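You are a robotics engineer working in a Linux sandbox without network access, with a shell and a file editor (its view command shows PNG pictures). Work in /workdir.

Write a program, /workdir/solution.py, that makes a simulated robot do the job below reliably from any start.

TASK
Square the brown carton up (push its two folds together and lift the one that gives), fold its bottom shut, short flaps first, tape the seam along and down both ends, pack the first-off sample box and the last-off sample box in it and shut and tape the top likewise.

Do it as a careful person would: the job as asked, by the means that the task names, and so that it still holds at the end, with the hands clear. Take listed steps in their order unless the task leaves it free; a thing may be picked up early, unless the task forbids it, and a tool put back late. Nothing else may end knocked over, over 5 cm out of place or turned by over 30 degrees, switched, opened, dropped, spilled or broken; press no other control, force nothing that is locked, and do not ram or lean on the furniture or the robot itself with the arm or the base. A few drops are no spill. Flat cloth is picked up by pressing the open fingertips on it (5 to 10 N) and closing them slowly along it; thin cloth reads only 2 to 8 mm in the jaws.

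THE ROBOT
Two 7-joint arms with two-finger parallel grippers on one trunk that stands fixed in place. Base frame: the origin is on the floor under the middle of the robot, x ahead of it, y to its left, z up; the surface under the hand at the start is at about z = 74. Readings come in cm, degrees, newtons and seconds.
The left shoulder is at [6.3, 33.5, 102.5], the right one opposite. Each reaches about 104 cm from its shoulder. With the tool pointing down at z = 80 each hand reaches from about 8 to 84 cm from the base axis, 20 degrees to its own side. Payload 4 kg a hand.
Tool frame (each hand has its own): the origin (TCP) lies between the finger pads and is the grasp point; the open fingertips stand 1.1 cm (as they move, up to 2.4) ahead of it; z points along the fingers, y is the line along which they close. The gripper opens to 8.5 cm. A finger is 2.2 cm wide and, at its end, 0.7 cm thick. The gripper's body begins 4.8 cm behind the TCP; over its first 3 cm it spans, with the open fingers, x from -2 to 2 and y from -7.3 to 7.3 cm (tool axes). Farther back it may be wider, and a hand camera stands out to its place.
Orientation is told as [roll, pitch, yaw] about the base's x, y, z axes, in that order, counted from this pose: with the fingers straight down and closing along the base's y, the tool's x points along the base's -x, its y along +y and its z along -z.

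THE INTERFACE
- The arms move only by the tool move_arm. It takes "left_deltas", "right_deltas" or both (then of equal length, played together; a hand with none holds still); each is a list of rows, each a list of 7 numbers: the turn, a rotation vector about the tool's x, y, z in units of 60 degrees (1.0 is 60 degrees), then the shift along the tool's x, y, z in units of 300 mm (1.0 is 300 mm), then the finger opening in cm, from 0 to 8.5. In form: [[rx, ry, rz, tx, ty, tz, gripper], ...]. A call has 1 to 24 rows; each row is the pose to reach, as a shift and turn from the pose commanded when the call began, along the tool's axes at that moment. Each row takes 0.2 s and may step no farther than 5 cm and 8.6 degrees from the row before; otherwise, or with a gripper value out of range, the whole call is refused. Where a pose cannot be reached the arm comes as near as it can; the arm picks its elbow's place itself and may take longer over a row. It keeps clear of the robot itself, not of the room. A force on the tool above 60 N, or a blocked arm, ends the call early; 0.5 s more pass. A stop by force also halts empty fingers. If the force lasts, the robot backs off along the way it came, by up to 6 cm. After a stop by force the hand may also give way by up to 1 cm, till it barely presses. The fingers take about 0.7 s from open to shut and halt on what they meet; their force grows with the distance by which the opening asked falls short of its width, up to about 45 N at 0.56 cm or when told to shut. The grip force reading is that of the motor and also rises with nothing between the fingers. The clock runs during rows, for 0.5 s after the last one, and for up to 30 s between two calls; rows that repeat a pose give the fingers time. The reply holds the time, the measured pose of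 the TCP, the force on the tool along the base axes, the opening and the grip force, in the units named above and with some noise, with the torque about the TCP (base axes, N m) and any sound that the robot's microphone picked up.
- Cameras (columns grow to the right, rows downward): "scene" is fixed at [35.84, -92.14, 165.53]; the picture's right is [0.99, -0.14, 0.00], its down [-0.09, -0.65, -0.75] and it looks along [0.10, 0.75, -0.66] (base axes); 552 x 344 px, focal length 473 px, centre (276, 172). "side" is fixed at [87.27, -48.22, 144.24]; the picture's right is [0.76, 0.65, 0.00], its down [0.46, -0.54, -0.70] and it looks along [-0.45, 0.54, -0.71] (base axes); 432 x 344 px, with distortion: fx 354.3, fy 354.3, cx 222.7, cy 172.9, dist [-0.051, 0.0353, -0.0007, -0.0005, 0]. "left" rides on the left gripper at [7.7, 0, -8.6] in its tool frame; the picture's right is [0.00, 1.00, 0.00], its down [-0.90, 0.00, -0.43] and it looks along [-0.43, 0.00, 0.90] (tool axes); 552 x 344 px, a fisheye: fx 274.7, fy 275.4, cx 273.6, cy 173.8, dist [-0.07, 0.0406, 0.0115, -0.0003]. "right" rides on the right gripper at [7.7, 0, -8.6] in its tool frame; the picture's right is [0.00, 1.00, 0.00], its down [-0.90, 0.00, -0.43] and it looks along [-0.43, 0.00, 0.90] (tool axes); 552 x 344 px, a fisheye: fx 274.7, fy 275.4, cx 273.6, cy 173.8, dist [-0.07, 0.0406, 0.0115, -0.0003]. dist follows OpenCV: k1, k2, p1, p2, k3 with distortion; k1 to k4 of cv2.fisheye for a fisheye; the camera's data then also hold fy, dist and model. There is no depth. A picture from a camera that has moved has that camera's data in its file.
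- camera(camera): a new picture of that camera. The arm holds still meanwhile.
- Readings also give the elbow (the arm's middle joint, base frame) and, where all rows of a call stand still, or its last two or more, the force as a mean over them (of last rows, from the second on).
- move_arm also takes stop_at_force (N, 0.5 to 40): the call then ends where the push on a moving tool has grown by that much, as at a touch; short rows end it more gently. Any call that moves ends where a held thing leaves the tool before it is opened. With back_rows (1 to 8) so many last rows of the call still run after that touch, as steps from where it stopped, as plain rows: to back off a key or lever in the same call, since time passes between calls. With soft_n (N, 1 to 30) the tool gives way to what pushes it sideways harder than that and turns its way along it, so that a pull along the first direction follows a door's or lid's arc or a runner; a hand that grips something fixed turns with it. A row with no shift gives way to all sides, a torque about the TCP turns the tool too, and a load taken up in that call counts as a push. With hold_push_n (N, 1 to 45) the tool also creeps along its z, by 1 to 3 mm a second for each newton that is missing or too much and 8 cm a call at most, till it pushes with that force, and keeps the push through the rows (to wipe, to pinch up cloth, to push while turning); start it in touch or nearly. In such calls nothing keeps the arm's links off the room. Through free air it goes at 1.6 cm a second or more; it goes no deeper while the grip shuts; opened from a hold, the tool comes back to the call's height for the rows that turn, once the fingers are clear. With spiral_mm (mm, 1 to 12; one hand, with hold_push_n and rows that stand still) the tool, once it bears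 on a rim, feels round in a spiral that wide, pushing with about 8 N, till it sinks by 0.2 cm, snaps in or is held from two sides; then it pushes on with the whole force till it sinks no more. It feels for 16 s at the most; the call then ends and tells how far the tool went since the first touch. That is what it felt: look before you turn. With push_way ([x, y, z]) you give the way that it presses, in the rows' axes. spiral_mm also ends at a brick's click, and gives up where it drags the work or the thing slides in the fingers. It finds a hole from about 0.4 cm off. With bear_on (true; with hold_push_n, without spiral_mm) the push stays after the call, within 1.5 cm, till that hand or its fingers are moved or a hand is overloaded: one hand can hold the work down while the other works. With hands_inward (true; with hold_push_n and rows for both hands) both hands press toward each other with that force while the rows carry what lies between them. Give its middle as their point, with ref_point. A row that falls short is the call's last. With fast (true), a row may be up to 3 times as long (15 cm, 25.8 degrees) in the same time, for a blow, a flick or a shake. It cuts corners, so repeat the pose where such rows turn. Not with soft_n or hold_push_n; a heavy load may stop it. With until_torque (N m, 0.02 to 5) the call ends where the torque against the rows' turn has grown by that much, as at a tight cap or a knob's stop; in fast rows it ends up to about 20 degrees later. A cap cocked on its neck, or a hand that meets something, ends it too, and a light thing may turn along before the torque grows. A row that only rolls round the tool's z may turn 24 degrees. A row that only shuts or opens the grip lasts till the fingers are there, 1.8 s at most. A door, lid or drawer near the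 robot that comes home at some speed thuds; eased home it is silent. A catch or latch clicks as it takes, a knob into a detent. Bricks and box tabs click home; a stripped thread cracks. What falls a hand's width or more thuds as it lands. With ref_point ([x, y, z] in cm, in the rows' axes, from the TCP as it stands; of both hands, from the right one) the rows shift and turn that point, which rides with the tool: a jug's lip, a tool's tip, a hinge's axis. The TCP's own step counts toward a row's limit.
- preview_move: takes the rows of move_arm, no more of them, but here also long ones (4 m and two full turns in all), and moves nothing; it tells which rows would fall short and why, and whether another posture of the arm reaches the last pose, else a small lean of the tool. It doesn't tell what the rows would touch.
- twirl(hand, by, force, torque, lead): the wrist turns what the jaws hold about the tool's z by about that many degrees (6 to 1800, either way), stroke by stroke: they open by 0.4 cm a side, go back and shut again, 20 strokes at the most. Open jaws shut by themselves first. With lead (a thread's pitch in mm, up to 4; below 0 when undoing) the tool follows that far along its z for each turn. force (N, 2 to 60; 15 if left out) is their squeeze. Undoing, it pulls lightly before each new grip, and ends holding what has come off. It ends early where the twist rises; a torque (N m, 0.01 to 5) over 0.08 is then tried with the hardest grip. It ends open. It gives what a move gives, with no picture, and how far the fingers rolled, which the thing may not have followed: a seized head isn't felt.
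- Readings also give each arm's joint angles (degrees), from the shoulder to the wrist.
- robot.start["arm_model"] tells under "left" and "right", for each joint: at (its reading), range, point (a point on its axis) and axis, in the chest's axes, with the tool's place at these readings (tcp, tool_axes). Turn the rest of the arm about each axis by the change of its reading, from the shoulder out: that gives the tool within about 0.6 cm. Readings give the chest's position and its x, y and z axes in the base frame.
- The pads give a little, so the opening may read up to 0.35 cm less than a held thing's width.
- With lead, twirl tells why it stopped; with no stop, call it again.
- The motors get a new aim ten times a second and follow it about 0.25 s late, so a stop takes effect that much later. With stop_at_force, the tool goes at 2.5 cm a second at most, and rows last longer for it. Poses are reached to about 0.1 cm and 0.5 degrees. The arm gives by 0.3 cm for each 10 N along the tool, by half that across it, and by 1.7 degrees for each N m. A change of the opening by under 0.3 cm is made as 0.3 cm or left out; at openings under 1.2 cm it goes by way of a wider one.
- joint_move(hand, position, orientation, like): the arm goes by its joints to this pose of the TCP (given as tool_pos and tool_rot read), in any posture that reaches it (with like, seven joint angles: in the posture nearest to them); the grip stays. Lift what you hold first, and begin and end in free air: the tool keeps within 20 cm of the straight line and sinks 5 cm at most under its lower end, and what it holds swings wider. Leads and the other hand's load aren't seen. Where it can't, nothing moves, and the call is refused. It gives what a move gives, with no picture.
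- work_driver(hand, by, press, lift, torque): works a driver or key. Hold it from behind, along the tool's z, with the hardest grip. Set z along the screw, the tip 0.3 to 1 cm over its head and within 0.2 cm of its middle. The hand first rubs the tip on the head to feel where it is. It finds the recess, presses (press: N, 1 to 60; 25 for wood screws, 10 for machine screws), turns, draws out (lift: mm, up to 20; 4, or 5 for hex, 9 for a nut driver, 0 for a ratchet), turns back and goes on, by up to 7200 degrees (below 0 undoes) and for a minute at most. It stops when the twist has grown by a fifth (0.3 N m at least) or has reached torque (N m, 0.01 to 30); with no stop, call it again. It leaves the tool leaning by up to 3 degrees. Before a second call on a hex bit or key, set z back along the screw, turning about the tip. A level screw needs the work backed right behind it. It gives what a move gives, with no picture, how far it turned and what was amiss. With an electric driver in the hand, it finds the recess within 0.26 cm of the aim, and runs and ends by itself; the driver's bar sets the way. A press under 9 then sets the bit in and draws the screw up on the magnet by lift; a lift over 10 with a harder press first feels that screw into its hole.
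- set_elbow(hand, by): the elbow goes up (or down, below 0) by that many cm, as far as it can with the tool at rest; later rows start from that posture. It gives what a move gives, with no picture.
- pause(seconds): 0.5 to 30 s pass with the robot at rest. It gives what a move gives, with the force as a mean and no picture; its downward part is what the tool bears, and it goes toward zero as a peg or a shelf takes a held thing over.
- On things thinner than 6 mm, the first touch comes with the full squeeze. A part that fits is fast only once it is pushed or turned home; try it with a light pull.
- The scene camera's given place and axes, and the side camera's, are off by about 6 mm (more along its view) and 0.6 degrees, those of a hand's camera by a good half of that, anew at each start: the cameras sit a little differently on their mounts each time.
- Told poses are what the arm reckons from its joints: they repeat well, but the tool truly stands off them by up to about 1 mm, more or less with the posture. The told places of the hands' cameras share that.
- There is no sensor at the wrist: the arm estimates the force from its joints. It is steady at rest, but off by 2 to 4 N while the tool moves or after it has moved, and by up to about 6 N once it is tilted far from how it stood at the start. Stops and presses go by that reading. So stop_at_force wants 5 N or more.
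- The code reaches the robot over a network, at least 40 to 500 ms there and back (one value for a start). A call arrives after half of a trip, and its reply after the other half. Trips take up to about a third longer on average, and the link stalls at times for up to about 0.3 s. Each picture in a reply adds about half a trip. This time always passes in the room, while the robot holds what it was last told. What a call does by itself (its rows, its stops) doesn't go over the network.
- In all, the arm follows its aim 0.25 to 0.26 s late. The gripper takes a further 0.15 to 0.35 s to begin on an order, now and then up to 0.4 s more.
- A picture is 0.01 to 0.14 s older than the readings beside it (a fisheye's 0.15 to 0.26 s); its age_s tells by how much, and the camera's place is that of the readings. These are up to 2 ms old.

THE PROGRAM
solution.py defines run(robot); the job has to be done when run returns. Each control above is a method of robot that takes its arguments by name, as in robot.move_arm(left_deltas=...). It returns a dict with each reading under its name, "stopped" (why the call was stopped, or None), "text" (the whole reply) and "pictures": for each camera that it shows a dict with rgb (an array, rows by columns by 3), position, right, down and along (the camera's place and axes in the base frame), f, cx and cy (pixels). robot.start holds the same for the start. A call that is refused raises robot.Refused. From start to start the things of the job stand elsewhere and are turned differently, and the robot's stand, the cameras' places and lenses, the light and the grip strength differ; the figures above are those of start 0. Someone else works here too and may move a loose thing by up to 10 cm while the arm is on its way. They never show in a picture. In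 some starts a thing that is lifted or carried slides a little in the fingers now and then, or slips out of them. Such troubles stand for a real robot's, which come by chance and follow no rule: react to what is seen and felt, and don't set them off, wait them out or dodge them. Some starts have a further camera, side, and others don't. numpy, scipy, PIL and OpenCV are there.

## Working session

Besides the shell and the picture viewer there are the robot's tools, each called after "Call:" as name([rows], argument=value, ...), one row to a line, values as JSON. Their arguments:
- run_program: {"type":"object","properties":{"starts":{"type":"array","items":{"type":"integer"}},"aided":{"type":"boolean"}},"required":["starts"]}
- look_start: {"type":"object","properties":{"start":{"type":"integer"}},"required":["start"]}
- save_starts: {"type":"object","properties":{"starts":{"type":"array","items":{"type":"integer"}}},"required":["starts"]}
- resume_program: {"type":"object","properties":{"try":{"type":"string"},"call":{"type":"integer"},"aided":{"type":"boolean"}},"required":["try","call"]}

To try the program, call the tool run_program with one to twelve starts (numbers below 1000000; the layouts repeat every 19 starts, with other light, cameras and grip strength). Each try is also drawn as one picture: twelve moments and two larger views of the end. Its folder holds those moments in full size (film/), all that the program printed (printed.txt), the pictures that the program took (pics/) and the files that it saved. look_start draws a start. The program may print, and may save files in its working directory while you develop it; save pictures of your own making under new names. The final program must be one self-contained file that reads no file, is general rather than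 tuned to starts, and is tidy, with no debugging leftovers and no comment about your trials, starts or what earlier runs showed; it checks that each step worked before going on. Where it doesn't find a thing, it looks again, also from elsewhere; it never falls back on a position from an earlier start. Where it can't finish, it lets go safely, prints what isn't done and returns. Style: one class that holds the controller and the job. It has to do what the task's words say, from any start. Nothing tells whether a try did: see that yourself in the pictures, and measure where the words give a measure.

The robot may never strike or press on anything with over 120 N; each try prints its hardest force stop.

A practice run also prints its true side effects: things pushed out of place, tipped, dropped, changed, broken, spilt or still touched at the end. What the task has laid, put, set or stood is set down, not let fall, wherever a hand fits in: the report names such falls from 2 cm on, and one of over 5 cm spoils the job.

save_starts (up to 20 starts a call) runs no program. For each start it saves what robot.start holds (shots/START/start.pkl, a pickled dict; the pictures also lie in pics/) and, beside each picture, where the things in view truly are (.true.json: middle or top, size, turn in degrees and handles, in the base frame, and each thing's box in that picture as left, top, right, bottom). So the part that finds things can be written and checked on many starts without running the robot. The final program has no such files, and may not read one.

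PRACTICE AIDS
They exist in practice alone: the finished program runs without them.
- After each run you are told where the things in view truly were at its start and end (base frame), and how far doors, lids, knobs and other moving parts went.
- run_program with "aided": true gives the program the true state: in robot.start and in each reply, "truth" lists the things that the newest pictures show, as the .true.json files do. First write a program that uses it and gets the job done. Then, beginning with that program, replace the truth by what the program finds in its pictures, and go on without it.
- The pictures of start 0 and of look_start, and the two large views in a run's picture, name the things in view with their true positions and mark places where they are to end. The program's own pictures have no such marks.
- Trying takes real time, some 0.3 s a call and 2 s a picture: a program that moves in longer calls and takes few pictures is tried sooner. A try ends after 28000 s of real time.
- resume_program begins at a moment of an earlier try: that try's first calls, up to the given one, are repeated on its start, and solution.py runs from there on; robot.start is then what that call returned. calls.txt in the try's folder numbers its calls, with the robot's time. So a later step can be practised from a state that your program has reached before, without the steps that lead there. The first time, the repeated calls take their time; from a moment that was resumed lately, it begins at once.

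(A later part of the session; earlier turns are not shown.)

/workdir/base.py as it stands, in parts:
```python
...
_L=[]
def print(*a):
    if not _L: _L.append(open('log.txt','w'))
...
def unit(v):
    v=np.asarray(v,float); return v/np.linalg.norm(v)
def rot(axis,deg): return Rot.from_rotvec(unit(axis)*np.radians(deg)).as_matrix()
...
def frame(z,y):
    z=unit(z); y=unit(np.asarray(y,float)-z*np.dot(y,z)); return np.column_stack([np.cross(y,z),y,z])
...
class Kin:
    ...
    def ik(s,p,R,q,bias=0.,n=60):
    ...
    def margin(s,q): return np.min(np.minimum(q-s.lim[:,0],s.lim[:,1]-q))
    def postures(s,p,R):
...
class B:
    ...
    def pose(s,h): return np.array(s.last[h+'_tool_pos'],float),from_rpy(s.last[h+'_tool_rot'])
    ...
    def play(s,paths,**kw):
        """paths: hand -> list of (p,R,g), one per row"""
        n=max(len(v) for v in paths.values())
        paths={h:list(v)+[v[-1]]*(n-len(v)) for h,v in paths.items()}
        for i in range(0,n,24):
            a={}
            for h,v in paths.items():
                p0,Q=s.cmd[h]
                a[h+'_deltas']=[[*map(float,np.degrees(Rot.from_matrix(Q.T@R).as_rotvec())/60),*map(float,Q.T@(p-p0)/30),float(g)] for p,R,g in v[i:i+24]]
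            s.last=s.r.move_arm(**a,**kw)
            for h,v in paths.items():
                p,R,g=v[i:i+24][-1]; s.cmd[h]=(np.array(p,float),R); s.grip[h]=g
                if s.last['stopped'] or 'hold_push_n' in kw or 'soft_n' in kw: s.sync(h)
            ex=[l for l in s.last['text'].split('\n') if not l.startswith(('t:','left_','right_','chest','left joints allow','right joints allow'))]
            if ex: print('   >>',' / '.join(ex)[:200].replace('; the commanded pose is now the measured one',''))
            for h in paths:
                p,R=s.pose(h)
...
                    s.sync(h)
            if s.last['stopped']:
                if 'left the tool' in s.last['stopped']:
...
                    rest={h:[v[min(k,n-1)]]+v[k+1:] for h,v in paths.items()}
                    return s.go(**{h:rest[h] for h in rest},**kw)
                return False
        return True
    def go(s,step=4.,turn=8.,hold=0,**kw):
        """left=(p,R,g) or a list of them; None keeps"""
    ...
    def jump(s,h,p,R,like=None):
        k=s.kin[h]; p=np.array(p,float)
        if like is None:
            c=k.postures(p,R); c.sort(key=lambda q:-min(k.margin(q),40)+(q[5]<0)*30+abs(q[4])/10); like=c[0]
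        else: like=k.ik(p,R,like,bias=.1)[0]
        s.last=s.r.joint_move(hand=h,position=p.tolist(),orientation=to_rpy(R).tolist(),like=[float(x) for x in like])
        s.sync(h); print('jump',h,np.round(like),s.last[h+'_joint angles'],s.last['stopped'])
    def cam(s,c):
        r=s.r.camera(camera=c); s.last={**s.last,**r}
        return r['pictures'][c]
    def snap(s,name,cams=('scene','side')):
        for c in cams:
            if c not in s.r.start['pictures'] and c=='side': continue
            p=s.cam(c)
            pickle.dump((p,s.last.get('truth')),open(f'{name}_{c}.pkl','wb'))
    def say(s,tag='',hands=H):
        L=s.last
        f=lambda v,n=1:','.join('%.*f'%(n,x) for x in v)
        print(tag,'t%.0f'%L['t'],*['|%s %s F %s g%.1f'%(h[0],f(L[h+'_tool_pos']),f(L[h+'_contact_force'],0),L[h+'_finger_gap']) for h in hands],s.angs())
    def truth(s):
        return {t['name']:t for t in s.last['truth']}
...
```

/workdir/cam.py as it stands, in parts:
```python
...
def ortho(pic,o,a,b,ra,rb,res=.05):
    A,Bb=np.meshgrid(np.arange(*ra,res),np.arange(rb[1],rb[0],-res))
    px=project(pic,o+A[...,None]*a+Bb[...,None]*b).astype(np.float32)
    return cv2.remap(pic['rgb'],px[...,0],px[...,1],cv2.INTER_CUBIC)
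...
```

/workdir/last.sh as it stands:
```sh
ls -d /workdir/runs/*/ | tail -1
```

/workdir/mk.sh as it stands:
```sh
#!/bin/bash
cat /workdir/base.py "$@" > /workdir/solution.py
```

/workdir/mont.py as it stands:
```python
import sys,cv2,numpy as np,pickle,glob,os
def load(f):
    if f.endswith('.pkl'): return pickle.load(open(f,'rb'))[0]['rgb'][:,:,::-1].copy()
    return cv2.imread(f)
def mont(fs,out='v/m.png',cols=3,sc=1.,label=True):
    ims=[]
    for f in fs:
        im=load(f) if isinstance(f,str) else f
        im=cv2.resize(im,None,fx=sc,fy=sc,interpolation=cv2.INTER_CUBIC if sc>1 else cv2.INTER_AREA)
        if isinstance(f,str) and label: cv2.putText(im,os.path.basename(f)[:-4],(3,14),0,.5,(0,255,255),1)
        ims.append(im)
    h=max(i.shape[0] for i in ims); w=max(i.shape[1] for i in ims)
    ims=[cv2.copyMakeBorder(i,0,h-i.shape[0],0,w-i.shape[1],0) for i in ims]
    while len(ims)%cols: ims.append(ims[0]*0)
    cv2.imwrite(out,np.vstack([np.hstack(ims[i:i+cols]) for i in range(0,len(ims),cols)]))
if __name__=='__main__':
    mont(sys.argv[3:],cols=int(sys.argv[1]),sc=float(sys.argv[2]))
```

View /workdir/v/m.png

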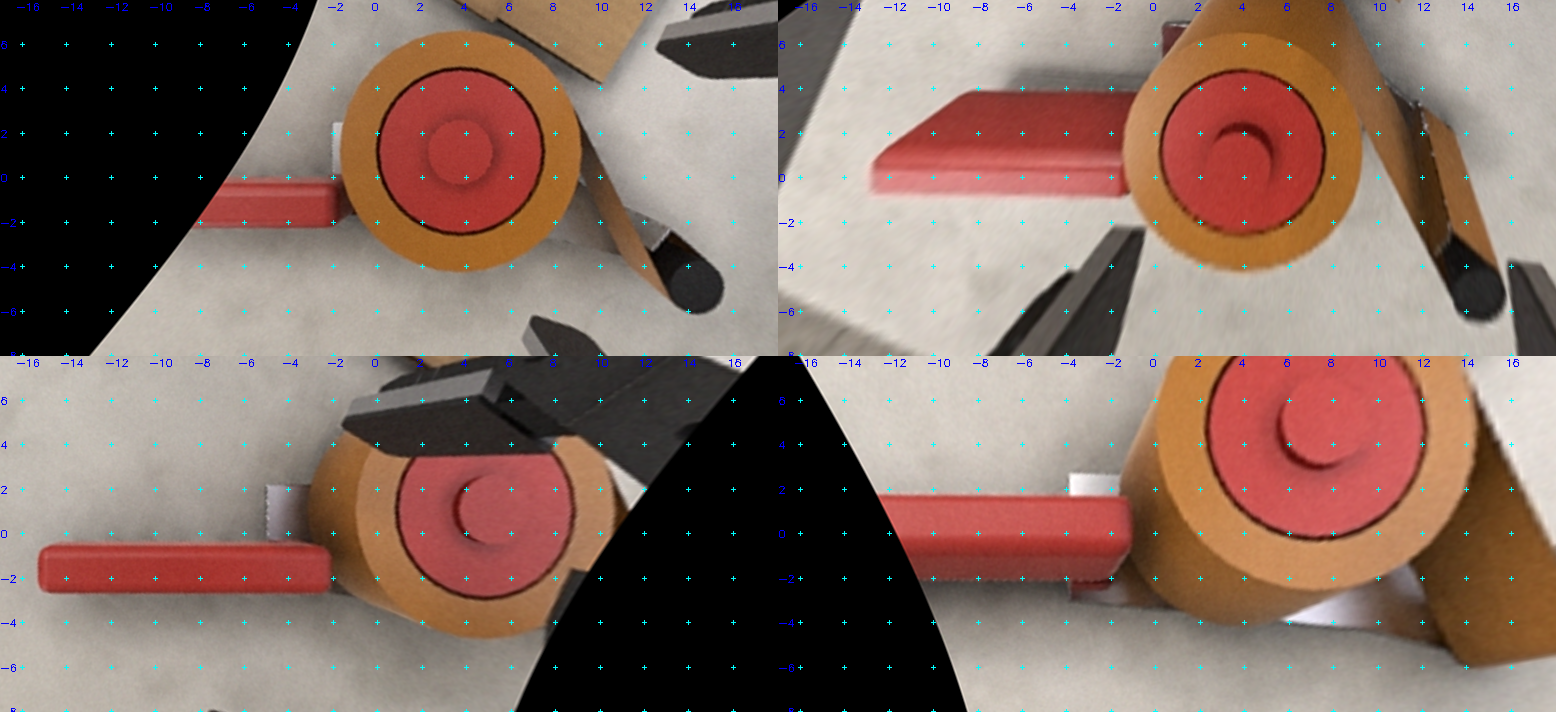

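```bash
cd /workdir
python3 - <<'E'
s=open('base.py').read()
s=s.replace("('t:','left_'","('t:','stops so far','left_'")
s+='''
def look(eye,at,up=Z):
    """tool pose that puts the hand camera at eye, looking at `at`, camera above the fingers"""
    f=unit(np.asarray(at,float)-eye); d=unit(up-f*np.dot(up,f))
    x=-.43*f+.903*d; z=.903*f+.43*d; R=frame(z,np.cross(z,x))
    return np.asarray(eye,float)-R@[7.7,0,-8.6],R
'''
open('base.py','w').write(s)
E
cat > e6.py <<'E'
def run(robot):
    b=B(robot)
    G=np.array([42.8,-39.1,76.9]); a=rot(Z,19)@X; bb=np.cross(Z,a)
    R=frame(-Z,bb); p=G-5*a-1.76*bb
    b.jump('right',p+12*Z,R); b.go(right=(p+4*Z,None,5.)); b.snap('pre',['right']); b.go(right=(p+.6*Z,),step=1.5); b.go(right=(None,None,0),hold=4); b.say('grip',['right'])
    Rg=R.T@np.column_stack([a,bb,Z]); rl=R.T@(G+14.15*a-5.05*bb-p-.6*Z)
    b.go(right=(p+14*Z,),step=2,hold=2); b.say('lift',['right']); print(b.last['right_moment'],b.truth().get('red tape gun'))
    s=-X; c=np.cross(Z,s)
    def gun(at,t):
        t=np.radians(t); A=-Z*np.cos(t)+s*np.sin(t); Q=np.column_stack([A,np.cross(c,A),c])@Rg.T
        return np.array(at)-Q@rl,Q
    b.jump('right',*gun([58,-36,82],-20))
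    b.jump('left',*look(np.array([52,-14,88.]),[54,-36,78]))
    b.snap('a',['left']); b.say('a',['right']); print(b.truth().get('red tape gun'))
    b.go(right=gun([58,-36,76.5],-20),step=2)
    b.go(right=gun([58,-36,74],-20),step=.3,stop_at_force=6); b.say('touch',['right'])
    z=(b.pose('right')[0]+b.pose('right')[1]@rl)[2]; print(z)
    for x in (57,55,52,48,44):
        b.go(right=gun([x,-36,z-.1],-20),step=1); b.say(x,['right']); print(b.last['right_moment'])
        if x in(55,48): b.snap(f'b{100-x}',['left'])
    for t in (0,15,25,32,38):
        b.go(right=gun([44,-36,z-.1],t),turn=4); b.say(f't{t}',['right'])
    b.snap('c',['left']); print([t for n,t in b.truth().items() if 'tape' in n])
    b.go(right=gun([41,-36,z+1],38),step=.5); b.say('pull',['right']); b.snap('d',['left'])
    b.go(right=gun([41,-36,z+5],10),step=1); b.say('pull',['right']); b.snap('e',['left'])
    print([t for n,t in b.truth().items() if 'tape' in n])
E
./mk.sh e6.py
```

```text
(no output)
```

Call:
run_program(starts=[3], aided=true)

```text
start 3: the program crashed; ended at 23 s after 7 calls; force stops 0; side effects: sample tape gun is still touched; picture: runs/012_start3/film.png
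truly, at the start (base frame, cm): brown carton middle [43.5, 1.8, 74.2], turned -79.0 degrees; first-off sample box middle [33.0, 26.8, 77.4], turned 150.0 degrees; brown carton inside top [39.1, 0.9, 81.3], turned -79.0 degrees; last-off sample box middle [54.5, 23.0, 77.4], turned 91.0 degrees; brown carton back wall middle [46.2, -11.9, 75.1], turned to 178.0 degrees (shut 90.0, open 0.0); brown carton back bottom flap middle [37.8, -13.6, 75.1], turned to 0.0 degrees (shut 90.0, open 0.0); brown carton right wall middle [46.8, -14.9, 74.4], turned to 2.0 degrees (shut 90.0, open 0.0); brown carton back top flap middle [54.7, -10.2, 75.1], turned to 0.0 degrees (shut 90.0, open 0.0); brown carton right bottom flap middle [38.7, -16.5, 74.4], turned to -0.0 degrees (shut 90.0, open 0.0); brown carton right top flap middle [54.9, -13.2, 74.4], turned to -0.0 degrees (shut 90.0, open 0.0); brown carton left wall middle [42.9, 4.8, 74.8], turned to 2.0 degrees (shut 90.0, open 0.0); brown carton front bottom flap middle [35.0, 0.1, 74.2], turned to 0.0 degrees (shut 90.0, open 0.0); brown carton left bottom flap middle [34.8, 3.1, 74.8], turned to 0.0 degrees (shut 90.0, open 0.0); brown carton front top flap middle [51.9, 3.5, 74.2], turned to 0.0 degrees (shut 90.0, open 0.0); brown carton left top flap middle [51.0, 6.4, 74.8], turned to 0.0 degrees (shut 90.0, open 0.0); leaflet middle [75.4, -3.9, 87.3], turned -91.0 degrees
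truly, at the end (base frame, cm): brown carton middle [43.5, 1.8, 74.2], turned -79.0 degrees; first-off sample box middle [33.0, 26.8, 77.4], turned 150.0 degrees; brown carton inside top [39.1, 0.9, 81.3], turned -79.0 degrees; last-off sample box middle [54.5, 23.0, 77.4], turned 91.0 degrees; red tape gun middle [42.9, -39.1, 90.3], turned 19.0 degrees; brown carton right bottom flap middle [38.7, -16.5, 74.4], turned to -0.0 degrees (shut 90.0, open 0.0); brown carton back bottom flap middle [37.8, -13.6, 75.1], turned to 0.0 degrees (shut 90.0, open 0.0); brown carton right wall middle [46.8, -14.9, 74.4], turned to 2.0 degrees (shut 90.0, open 0.0); brown carton back wall middle [46.2, -11.9, 75.1], turned to 178.0 degrees (shut 90.0, open 0.0); brown carton right top flap middle [54.9, -13.2, 74.4], turned to -0.0 degrees (shut 90.0, open 0.0); brown carton back top flap middle [54.7, -10.2, 75.1], turned to 0.0 degrees (shut 90.0, open 0.0)
truly, parts that move: brown carton back wall turns from 90 (shut) to 0 (open) degrees: 178 at the start, 178 to 178 on the way, 178 at the end; brown carton back bottom flap turns from 90 (shut) to 0 (open) degrees: 0 at the start, 0 to 0 on the way, 0 at the end; brown carton right wall turns from 90 (shut) to 0 (open) degrees: 2 at the start, 2 to 2 on the way, 2 at the end; brown carton back top flap turns from 90 (shut) to 0 (open) degrees: 0 at the start, 0 to 0 on the way, 0 at the end; brown carton right bottom flap turns from 90 (shut) to 0 (open) degrees: -0 at the start, -0 to -0 on the way, -0 at the end; brown carton right top flap turns from 90 (shut) to 0 (open) degrees: -0 at the start, -0 to -0 on the way, -0 at the end; brown carton left wall turns from 90 (shut) to 0 (open) degrees: 2 at the start, 2 to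 2 on the way, 2 at the end; brown carton front bottom flap turns from 90 (shut) to 0 (open) degrees: 0 at the start, 0 to 0 on the way, 0 at the end
Traceback (most recent call last):
  File "solution.py", line 159, in run
    b.jump('right',*gun([58,-36,82],-20))
    ~~~~~~^^^^^^^^^^^^^^^^^^^^^^^^^^^^^^^
  File "solution.py", line 118, in jump
    s.last=s.r.joint_move(hand=h,position=p.tolist(),orientation=to_rpy(R).tolist(),like=[float(x) for x in like])
           ~~~~~~~~~~~~~~^^^^^^^^^^^^^^^^^^^^^^^^^^^^^^^^^^^^^^^^^^^^^^^^^^^^^^^^^^^^^^^^^^^^^^^^^^^^^^^^^^^^^^^^^
Refused: it found no way there; nothing moved
```

```bash
cd /workdir; cat $(./last.sh)log.txt | sed 's/|C .*//';  python3 - <<'E'
import glob,sys
from mont import *
d=sorted(glob.glob('runs/*'))[-1]
mont([load(f)[::-1,::-1].copy() for f in sorted(glob.glob(d+'/*left.pkl'))])
E
```

```text
jump right [  15.   19.   39.  121.  -17.   46. -126.] [15.7, 19.7, 41.0, 120.6, -18.3, 45.8, -124.2] None
grip t20 |r 38.5,-42.5,77.5 F -1,1,2 g2.2 
lift t22 |r 38.6,-42.4,90.9 F -0,1,-7 g2.2 
[-0.45, 0.27, 0.14] {'name': 'red tape gun', 'centre': [42.9, -39.1, 90.2], 'size': [30.7, 12.5, 5.8], 'yaw': 19.0, 'tilt': 1, 'foot_top_z': [87.0, 93.3], 'handles': [[34.6, -43.8, 90.3]]}Traceback (most recent call last):
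  File "<stdin>", line 4, in <module>
  File "/workdir/mont.py", line 12, in mont
    h=max(i.shape[0] for i in ims); w=max(i.shape[1] for i in ims)
ValueError: max() iterable argument is empty
```

View /workdir/v/m.png

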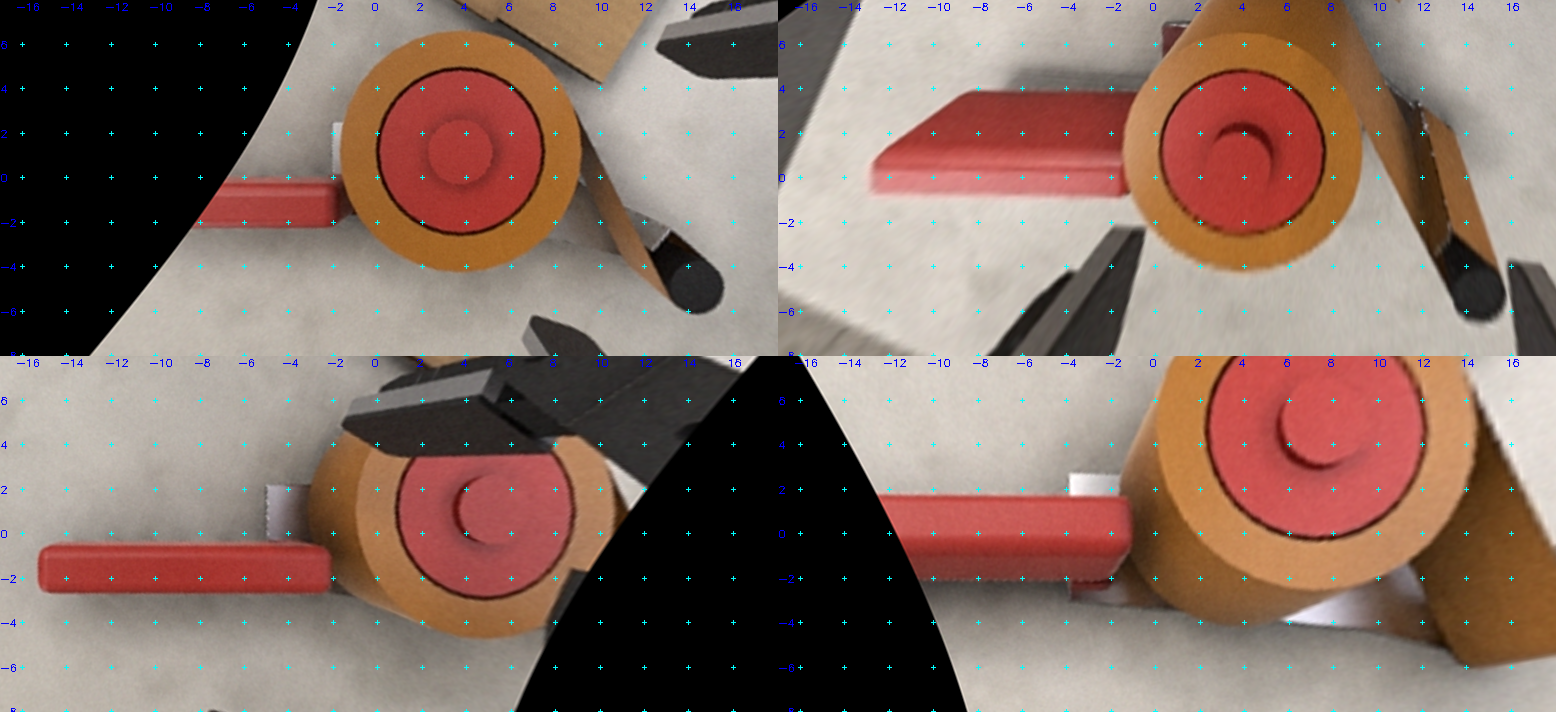

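```bash
cd /workdir; cat > off.py <<'E'
exec(open('/workdir/base.py').read().replace('def print','def _p')); exec(open('/workdir/cam.py').read())
np.set_printoptions(precision=1,suppress=True,linewidth=170)
K=KIN(None)
E
cat > t3.py <<'E'
exec(open('off.py').read())
k=K['right']
G=np.array([42.8,-39.1,76.9]); a=rot(Z,19)@X; bb=np.cross(Z,a)
for sg in (1,-1):
    R=frame(-Z,bb*sg); p=G-5*a-1.76*bb
    print('cam toward',-sg,'a'); 
    for q in k.postures(p,R): print('  pick',q.round())
    Rg=R.T@np.column_stack([a,bb,Z]); rl=R.T@(G+14.15*a-5.05*bb-p-.6*Z)
    def gun(at,t,s):
        c=np.cross(Z,s); t=np.radians(t); A=-Z*np.cos(t)+s*np.sin(t); Q=np.column_stack([A,np.cross(c,A),c])@Rg.T
        return np.array(at)-Q@rl,Q
    for C,dl in (([44,5,0],0),([44,5,0],20),([46,8,0],45),([50,0,0],45)):
      s=rot(Z,-dl)@-X
      for top in (84.5,91.5):
        path=[(-11.5,-5,45),(-11.5,0,40),(-10,1.2,20),(-5,1.2,0),(0,1.2,-20),(5,1.2,-45),(10,1.2,-65),(11.5,-5,-65)]
        P=[gun(np.array(C)+s*x+Z*(top+z),t,s) for x,z,t in path]
        best=[]
        for q in k.postures(*P[4]):
            m=k.margin(q); ends=[]
            for rng in (P[3::-1],P[5:]):
                r=q
                for pp in rng:
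                    r,e=k.ik(*pp,r,bias=.1,n=30); m=min(m,k.margin(r) if e<.01 else -99)
                ends.append(r)
            best.append((m,ends[0],q,ends[1]))
        best.sort(key=lambda x:-x[0])
        for m,*qs in best[:1]: print(C,dl,top,round(m),*[q.round().astype(int) for q in qs])
E
python3 t3.py
```

```text
cam toward -1 a
  pick [   1.   35.   24.  127.  -35.   24. -110.]
  pick [-54.  50. -57. 125.  66.  44. 151.]
  pick [ -45.   42.  -41.  126. -126.  -32.  -18.]
  pick [ 13.  39.  41. 128. 128. -32.  87.]
[44, 5, 0] 0 84.5 -99 [  2  79  -9  50  94 -82 -96] [  1  40 -13 125  82 -79   6] [ 10  94 -21 145  67 -92 139]
[44, 5, 0] 0 91.5 -99 [ 167  -79  132   55  131  -64 -107] [140 -67  93 124 102 -17  -8] [171 -83 140 145  52 -75 139]
[44, 5, 0] 20 84.5 -99 [-11  69 -16  86  82 -70 -68] [ -1  41 -30 141  46 -75  33] [  35  113  -62  145   39 -117  162]
[44, 5, 0] 20 91.5 -99 [  -1   59    0   89 -106   80  104] [  63   30   57  141 -128   99  169] [ 125   78   62  145 -175  109  175]
[46, 8, 0] 45 84.5 4 [-13  64 -16 118  50 -79 -35] [ 40  39 -19 141 -10 -90  32] [ 95  62   4 116 -48 -87  64]
[46, 8, 0] 45 91.5 7 [-12  53 -14 121  48 -76 -43] [ 41  23 -17 138 -12 -72  30] [ 92  52  -1 119 -48 -84  72]
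[50, 0, 0] 45 91.5 3 [-54 107 -97 110 141  15 -81] [ -16   49  -78  142  172   74 -110] [  78   52   -9  133  141   98 -112]
cam toward 1 a
  pick [-30.  36. -19. 126.  30.  23.   6.]
  pick [-20.  34.  -5. 126.   8.  20.  27.]
  pick [-10.  34.   8. 127. -13.  20.  48.]
  pick [ 16.  41.  45. 128. 125. -34. -90.]
  pick [ -56.   52.  -59.  125. -112.  -47.  149.]
  pick [ -24.   35.  -11.  126. -163.  -21. -162.]
[44, 5, 0] 0 84.5 -99 [  0  80 -15  50 -80  78 -96] [ -6  42 -23 124 -97  73   7] [  10   94  -21  145 -113   92  139]
[44, 5, 0] 0 91.5 -99 [  -1   73  -16   53  -80   77 -100] [ -7  31 -24 122 -96  73  -6] [  10   77  -30  145 -123   93  131]
[44, 5, 0] 20 84.5 -99 [-11  69 -17  86 -97  69 -68] [   6   39  -20  142 -133   80   28] [  35  113  -62  145 -141  117  162]
[44, 5, 0] 20 91.5 -99 [-10  60 -15  88 -98  70 -74] [   9   23  -15  139 -131   73   10] [  41  103  -76  145 -159  117  162]
[46, 8, 0] 45 84.5 4 [ -47  103  -76  117   30  -28 -148] [  25   45  -40  141  -10  -93 -133] [  89   63   -4  116  -46  -92 -111]
[46, 8, 0] 45 91.5 7 [ -46   96  -83  119   14  -29 -141] [  17   32  -49  138  -16  -77 -132] [  85   53  -11  119  -46  -90 -103]
[50, 0, 0] 45 91.5 3 [ -54   99  -88  110    3  -11 -129] [  -9   34  -59  142    0  -71 -131] [  77   52  -11  133  -39  -99 -111]
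```

```bash
cd /workdir
cat > t4.py <<'E'
exec(open('off.py').read())
from mont import mont
out=[]
for s in range(19):
    d=pickle.load(open(f'shots/{s}/start.pkl','rb'))
    acc=[]
    for c in('right','left','scene','side'):
        p=d['pictures'][c]
        im=ortho(p,np.array([0,0,74.]),-Y,X,(-60,90),(5,95),.45).astype(float); im[im.sum(2)==0]=np.nan; acc.append(im)
    im=np.nan_to_num(np.nanmedian(acc,0)).astype(np.uint8)[:,:,::-1].copy()
    for x in (20,40,60):
        for y in (-80,-60,-40,-20,0,20,40): cv2.drawMarker(im,(int((60-y)/.45),int((95-x)/.45)),(0,255,255) if y else (0,0,255),0,5)
    cv2.putText(im,str(s),(3,16),0,.6,(0,255,255),2); out.append(im)
mont(out,cols=4)
E
python3 t4.py 2>/dev/null
```

```text
(no output)
```

View /workdir/v/m.png

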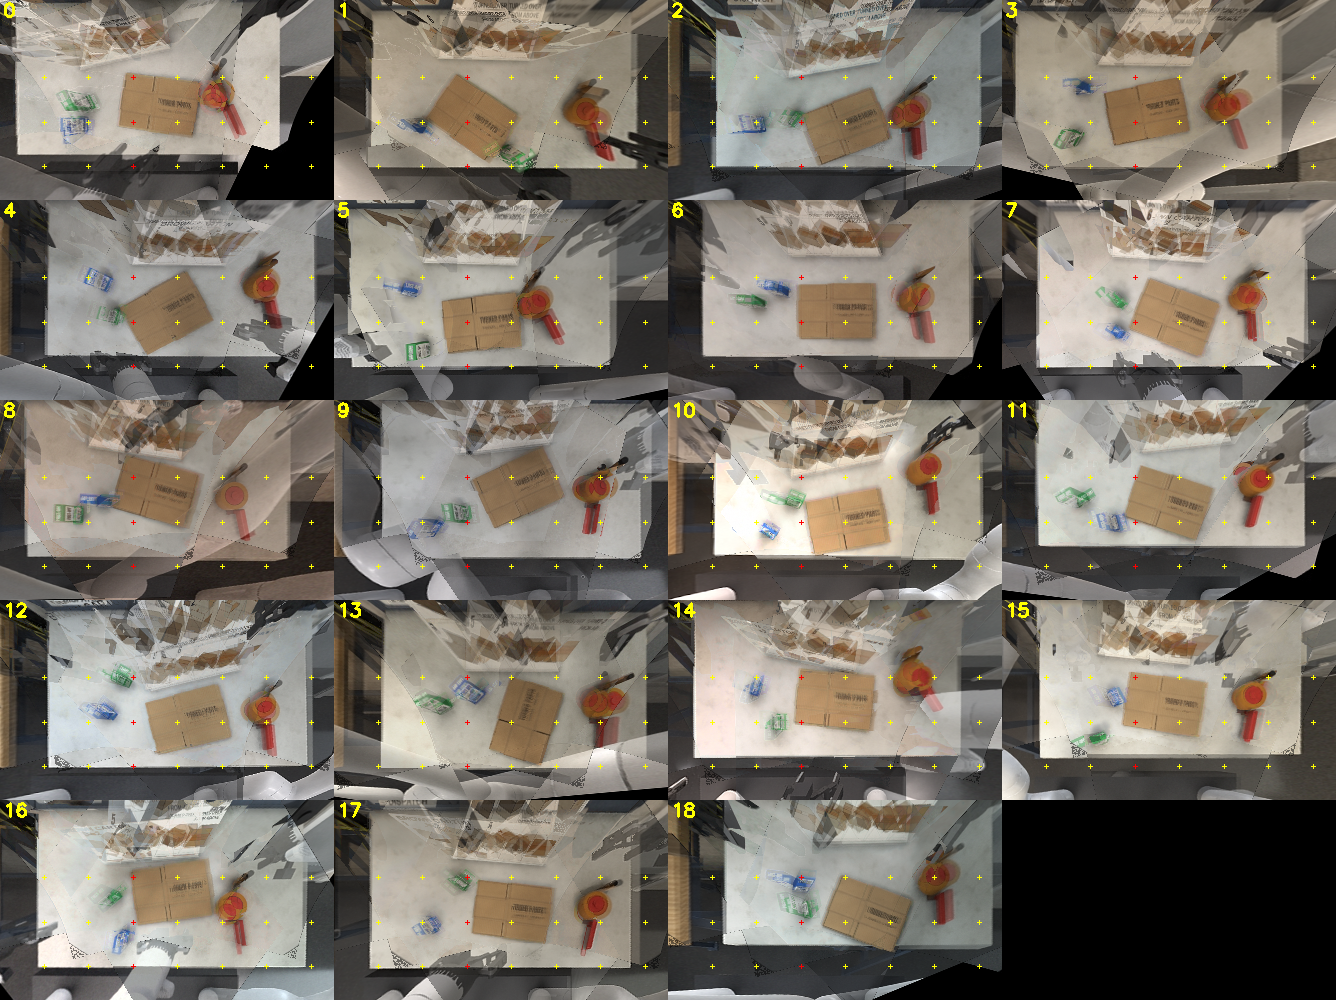

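```bash
cd /workdir && ls && cat base.py
```

```text
base.py
cam.py
e1.py
e2.py
e3.py
e4.py
e5.py
e6.py
kin.py
last.sh
mk.sh
mont.py
off.py
pics
runs
shots
solution.py
start0
t1.py
t2.py
t3.py
t4.py
v
import re, numpy as np, cv2, pickle, json
from scipy.spatial.transform import Rotation as Rot
_L=[]
def print(*a):
    if not _L: _L.append(open('log.txt','w'))
    _L[0].write(' '.join(map(str,a))+'\n'); _L[0].flush()
R0=np.diag([-1.,1,-1])
X,Y,Z=np.eye(3)
def unit(v):
    v=np.asarray(v,float); return v/np.linalg.norm(v)
def rot(axis,deg): return Rot.from_rotvec(unit(axis)*np.radians(deg)).as_matrix()
def from_rpy(r): return Rot.from_euler('xyz',r,degrees=True).as_matrix()@R0
def to_rpy(R): return Rot.from_matrix(R@R0.T).as_euler('xyz',degrees=True)
def frame(z,y):
    z=unit(z); y=unit(np.asarray(y,float)-z*np.dot(y,z)); return np.column_stack([np.cross(y,z),y,z])
def angle(A,B): return np.degrees(Rot.from_matrix(A.T@B).magnitude())
def blend(A,B,s): return A@Rot.from_rotvec(Rot.from_matrix(A.T@B).as_rotvec()*s).as_matrix()
H=('left','right')
class Kin:
    def __init__(s,start,h):
        m=start['arm_model'][h]; s.h=h
        C=np.array(start['chest axes']).T; o=np.array(start['chest position'])
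        s.at=np.array(m['at']); s.lim=np.array(m['range'])
        s.pt=np.array(m['point'])@C.T+o; s.ax=np.array([unit(a) for a in m['axis']])@C.T
        s.tcp=C@m['tcp']+o; s.R=C@np.array(m['tool_axes']).T
    def fk(s,q):
        Rs=Rot.from_rotvec(s.ax*np.radians(np.asarray(q)-s.at)[:,None]).as_matrix()
        R=np.eye(3); t=np.zeros(3); pts=[]; axs=[]
        for Ri,p,a in zip(Rs,s.pt,s.ax):
            pts.append(R@p+t); axs.append(R@a)
            t=t+R@(p-Ri@p); R=R@Ri
        return R@s.tcp+t,R@s.R,np.array(pts),np.array(axs)
    def ik(s,p,R,q,bias=0.,n=60):
        q=np.array(q,float)
        for i in range(n):
            tp,tR,pts,axs=s.fk(q)
            e=np.r_[(p-tp)/30,Rot.from_matrix(R@tR.T).as_rotvec()]
            if np.linalg.norm(e)<1e-3 and (not bias or i>n*.6): break
            J=np.vstack([np.cross(axs,tp-pts).T/30,axs.T])
            Ji=J.T@np.linalg.inv(J@J.T+1e-3*np.eye(6))
            d=Ji@e
            if bias and i<n*.6:
                x=(q-s.lim.mean(1))/(np.diff(s.lim)[:,0]/2)
                up=np.cross(axs,pts[3]-pts)[:,2]*(np.arange(7)<3)/40
                d+=(np.eye(7)-Ji@J)@(-x**5+.5*up)*bias
            d*=min(1,.4/max(abs(d).max(),1e-9))
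            q=np.clip(q+np.degrees(d),s.lim[:,0],s.lim[:,1])
        return q,np.linalg.norm(e)
    def margin(s,q): return np.min(np.minimum(q-s.lim[:,0],s.lim[:,1]-q))
    def postures(s,p,R):
        out=[]
        for j5 in(0,-90,90):
          for j6 in (70,-70):
            for j7 in(-100,0,100):
                az=np.degrees(np.arctan2(*(p-s.pt[0])[1::-1]))
                q,e=s.ik(p,R,[-az if s.h=='left' else az,30,0,90,j5,j6,j7],bias=.3)
                if e<5e-3 and all(abs(q-o).max()>15 for o in out): out.append(q)
        return out
class B:
    def __init__(s,robot):
        s.r=robot; s.cmd={}; s.grip={}; s.last=robot.start; s.n=0
        s.kin=KIN(robot)
        for h in H:
            s.sync(h); s.grip[h]=min(8.5,s.last[h+'_finger_gap'])
    def pose(s,h): return np.array(s.last[h+'_tool_pos'],float),from_rpy(s.last[h+'_tool_rot'])
    def force(s,h): return np.array(s.last[h+'_contact_force'],float)
    def sync(s,h): s.cmd[h]=s.pose(h)
    def play(s,paths,**kw):
        """paths: hand -> list of (p,R,g), one per row"""
        n=max(len(v) for v in paths.values())
        paths={h:list(v)+[v[-1]]*(n-len(v)) for h,v in paths.items()}
        for i in range(0,n,24):
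            a={}
            for h,v in paths.items():
                p0,Q=s.cmd[h]
                a[h+'_deltas']=[[*map(float,np.degrees(Rot.from_matrix(Q.T@R).as_rotvec())/60),*map(float,Q.T@(p-p0)/30),float(g)] for p,R,g in v[i:i+24]]
            s.last=s.r.move_arm(**a,**kw)
            for h,v in paths.items():
                p,R,g=v[i:i+24][-1]; s.cmd[h]=(np.array(p,float),R); s.grip[h]=g
                if s.last['stopped'] or 'hold_push_n' in kw or 'soft_n' in kw: s.sync(h)
            ex=[l for l in s.last['text'].split('\n') if not l.startswith(('t:','stops so far','left_','right_','chest','left joints allow','right joints allow'))]
            if ex: print('   >>',' / '.join(ex)[:200].replace('; the commanded pose is now the measured one',''))
            for h in paths:
                p,R=s.pose(h)
                if 'commanded pose is now' in s.last['text'] or 'short' in s.last['text']:
                    s.sync(h)
            if s.last['stopped']:
                if 'left the tool' in s.last['stopped']:
                    k=i+int(re.search(r'row (\d+)',s.last['stopped']).group(1))
                    rest={h:[v[min(k,n-1)]]+v[k+1:] for h,v in paths.items()}
                    return s.go(**{h:rest[h] for h in rest},**kw)
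                return False
        return True
    def go(s,step=4.,turn=8.,hold=0,**kw):
        """left=(p,R,g) or a list of them; None keeps"""
        goals={h:kw.pop(h) for h in H if h in kw}
        goals={h:(g if isinstance(g,list) else [g]) for h,g in goals.items()}
        cur={h:(*s.cmd[h],s.grip[h]) for h in goals}
        paths={h:[] for h in goals}
        for k in range(max(len(g) for g in goals.values())):
            nxt={}
            for h,g in goals.items():
                w=list(g[min(k,len(g)-1)])+[None]*3
                nxt[h]=tuple(c if x is None else (np.array(x,float) if j<2 else x) for j,(c,x) in enumerate(zip(cur[h],w)))
            n=max(max(np.linalg.norm(nxt[h][0]-cur[h][0])/step,angle(nxt[h][1],cur[h][1])/turn) for h in goals)
            n=max(1,int(np.ceil(n-1e-6)))
            for h in goals:
                for i in range(1,n+1):
                    paths[h].append((cur[h][0]+(nxt[h][0]-cur[h][0])*i/n,blend(cur[h][1],nxt[h][1],i/n),nxt[h][2]))
            cur=nxt
        for h in goals: paths[h]+=[paths[h][-1]]*hold
        return s.play(paths,**kw)
    def jump(s,h,p,R,like=None):
        k=s.kin[h]; p=np.array(p,float)
        if like is None:
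            c=k.postures(p,R); c.sort(key=lambda q:-min(k.margin(q),40)+(q[5]<0)*30+abs(q[4])/10); like=c[0]
        else: like=k.ik(p,R,like,bias=.1)[0]
        s.last=s.r.joint_move(hand=h,position=p.tolist(),orientation=to_rpy(R).tolist(),like=[float(x) for x in like])
        s.sync(h); print('jump',h,np.round(like),s.last[h+'_joint angles'],s.last['stopped'])
    def cam(s,c):
        r=s.r.camera(camera=c); s.last={**s.last,**r}
        return r['pictures'][c]
    def snap(s,name,cams=('scene','side')):
        for c in cams:
            if c not in s.r.start['pictures'] and c=='side': continue
            p=s.cam(c)
            pickle.dump((p,s.last.get('truth')),open(f'{name}_{c}.pkl','wb'))
    def say(s,tag='',hands=H):
        L=s.last
        f=lambda v,n=1:','.join('%.*f'%(n,x) for x in v)
        print(tag,'t%.0f'%L['t'],*['|%s %s F %s g%.1f'%(h[0],f(L[h+'_tool_pos']),f(L[h+'_contact_force'],0),L[h+'_finger_gap']) for h in hands],s.angs())
    def truth(s):
        return {t['name']:t for t in s.last['truth']}
    def angs(s):
        if 'truth' not in s.last: return ''
        T=s.truth(); c=T.get('brown carton',{}); g=lambda n:('%.0f'%T['brown carton '+n]['now'] if 'brown carton '+n in T else '-')
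        w=[T['brown carton '+n]['now'] for n in('right wall','left wall') if 'brown carton '+n in T]+[180-T['brown carton '+n]['now'] for n in('back wall',) if 'brown carton '+n in T]
        return '|C %s y%s t%s W%s B %s T %s'%(','.join(map(str,c.get('centre',[]))),c.get('yaw'),c.get('tilt'),'%.1f'%w[0] if w else '-',*[','.join(g(n+' '+e+' flap') for n in('left','right','front','back')) for e in('bottom','top')])
def lead(g): return float(np.interp(g,[0,2.5,5,7,8.5],[2.4,2.35,2.08,1.6,1.1]))
MODEL={'arm_model': {'left': {'at': [28.95, 26.38, 50.71, 87.4, -20.79, 76.11, -156.23], 'range': [[-175.0, 175.0], [-126.0, 126.0], [-175.0, 175.0], [2.0, 145.0], [-175.0, 175.0], [-117.0, 117.0], [-175.0, 175.0]], 'point': [[6.0, 33.0, -12.84], [6.26, 33.47, 0.0], [14.75, 29.5, 18.85], [23.12, 24.41, 37.48], [41.81, 32.03, 32.25], [51.22, 36.17, 29.7], [51.23, 36.14, 12.96]], 'axis': [[0.0, 0.0, -1.0], [0.4841, 0.875, 0.0], [0.3887, -0.2151, 0.8959], [-0.3002, 0.8897, 0.3438], [0.8878, 0.3925, -0.2404], [-0.4045, 0.9146, -0.0007], [-0.0001, -0.0008, -1.0]], 'slides': [False, False, False, False, False, False, False], 'tcp': [51.23, 36.13, -1.25], 'tool_axes': [[-1.0, -0.0015, 0.0001], [-0.0015, 1.0, -0.0008], [-0.0001, -0.0008, -1.0]]}, 'right': {'at': [-13.58, 32.07, -50.76, 82.84, 25.09, 76.81, 141.42], 'range': [[-175.0, 175.0], [-126.0, 126.0], [-175.0, 175.0], [2.0, 145.0], [-175.0, 175.0], [-117.0, 117.0], [-175.0, 175.0]], 'point': [[6.0, -33.0, -12.84], [5.87, -33.52, 0.0], [16.58, -36.76, 17.83], [27.13, -38.9, 35.92], [42.7, -25.76, 31.43], [50.75, -19.32, 29.02], [50.77, -19.33, 12.28]], 'axis': [[0.0, 0.0, 1.0], [0.2347, 0.9721, 0.0], [-0.5162, 0.1247, -0.8474], [-0.4894, 0.769, 0.4113], [-0.7617, -0.6066, 0.2277], [-0.6233, 0.782, -0.0018], [-0.0016, 0.0011, 1.0]], 'slides':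 [False, False, False, False, False, False, False], 'tcp': [50.79, -19.34, -1.93], 'tool_axes': [[-1.0, 0.0004, -0.0016], [0.0004, 1.0, -0.0011], [0.0016, -0.0011, -1.0]]}}, 'chest axes': [[1.0, 0.0, 0.0], [0.0, 1.0, 0.0], [0.0, 0.0, 1.0]], 'chest position': [-0.01, 0.01, 102.48]}
def KIN(robot): return {h:Kin(MODEL,h) for h in H}

def look(eye,at,up=Z):
    """tool pose that puts the hand camera at eye, looking at `at`, camera above the fingers"""
    f=unit(np.asarray(at,float)-eye); d=unit(up-f*np.dot(up,f))
    x=-.43*f+.903*d; z=.903*f+.43*d; R=frame(z,np.cross(z,x))
    return np.asarray(eye,float)-R@[7.7,0,-8.6],R
```

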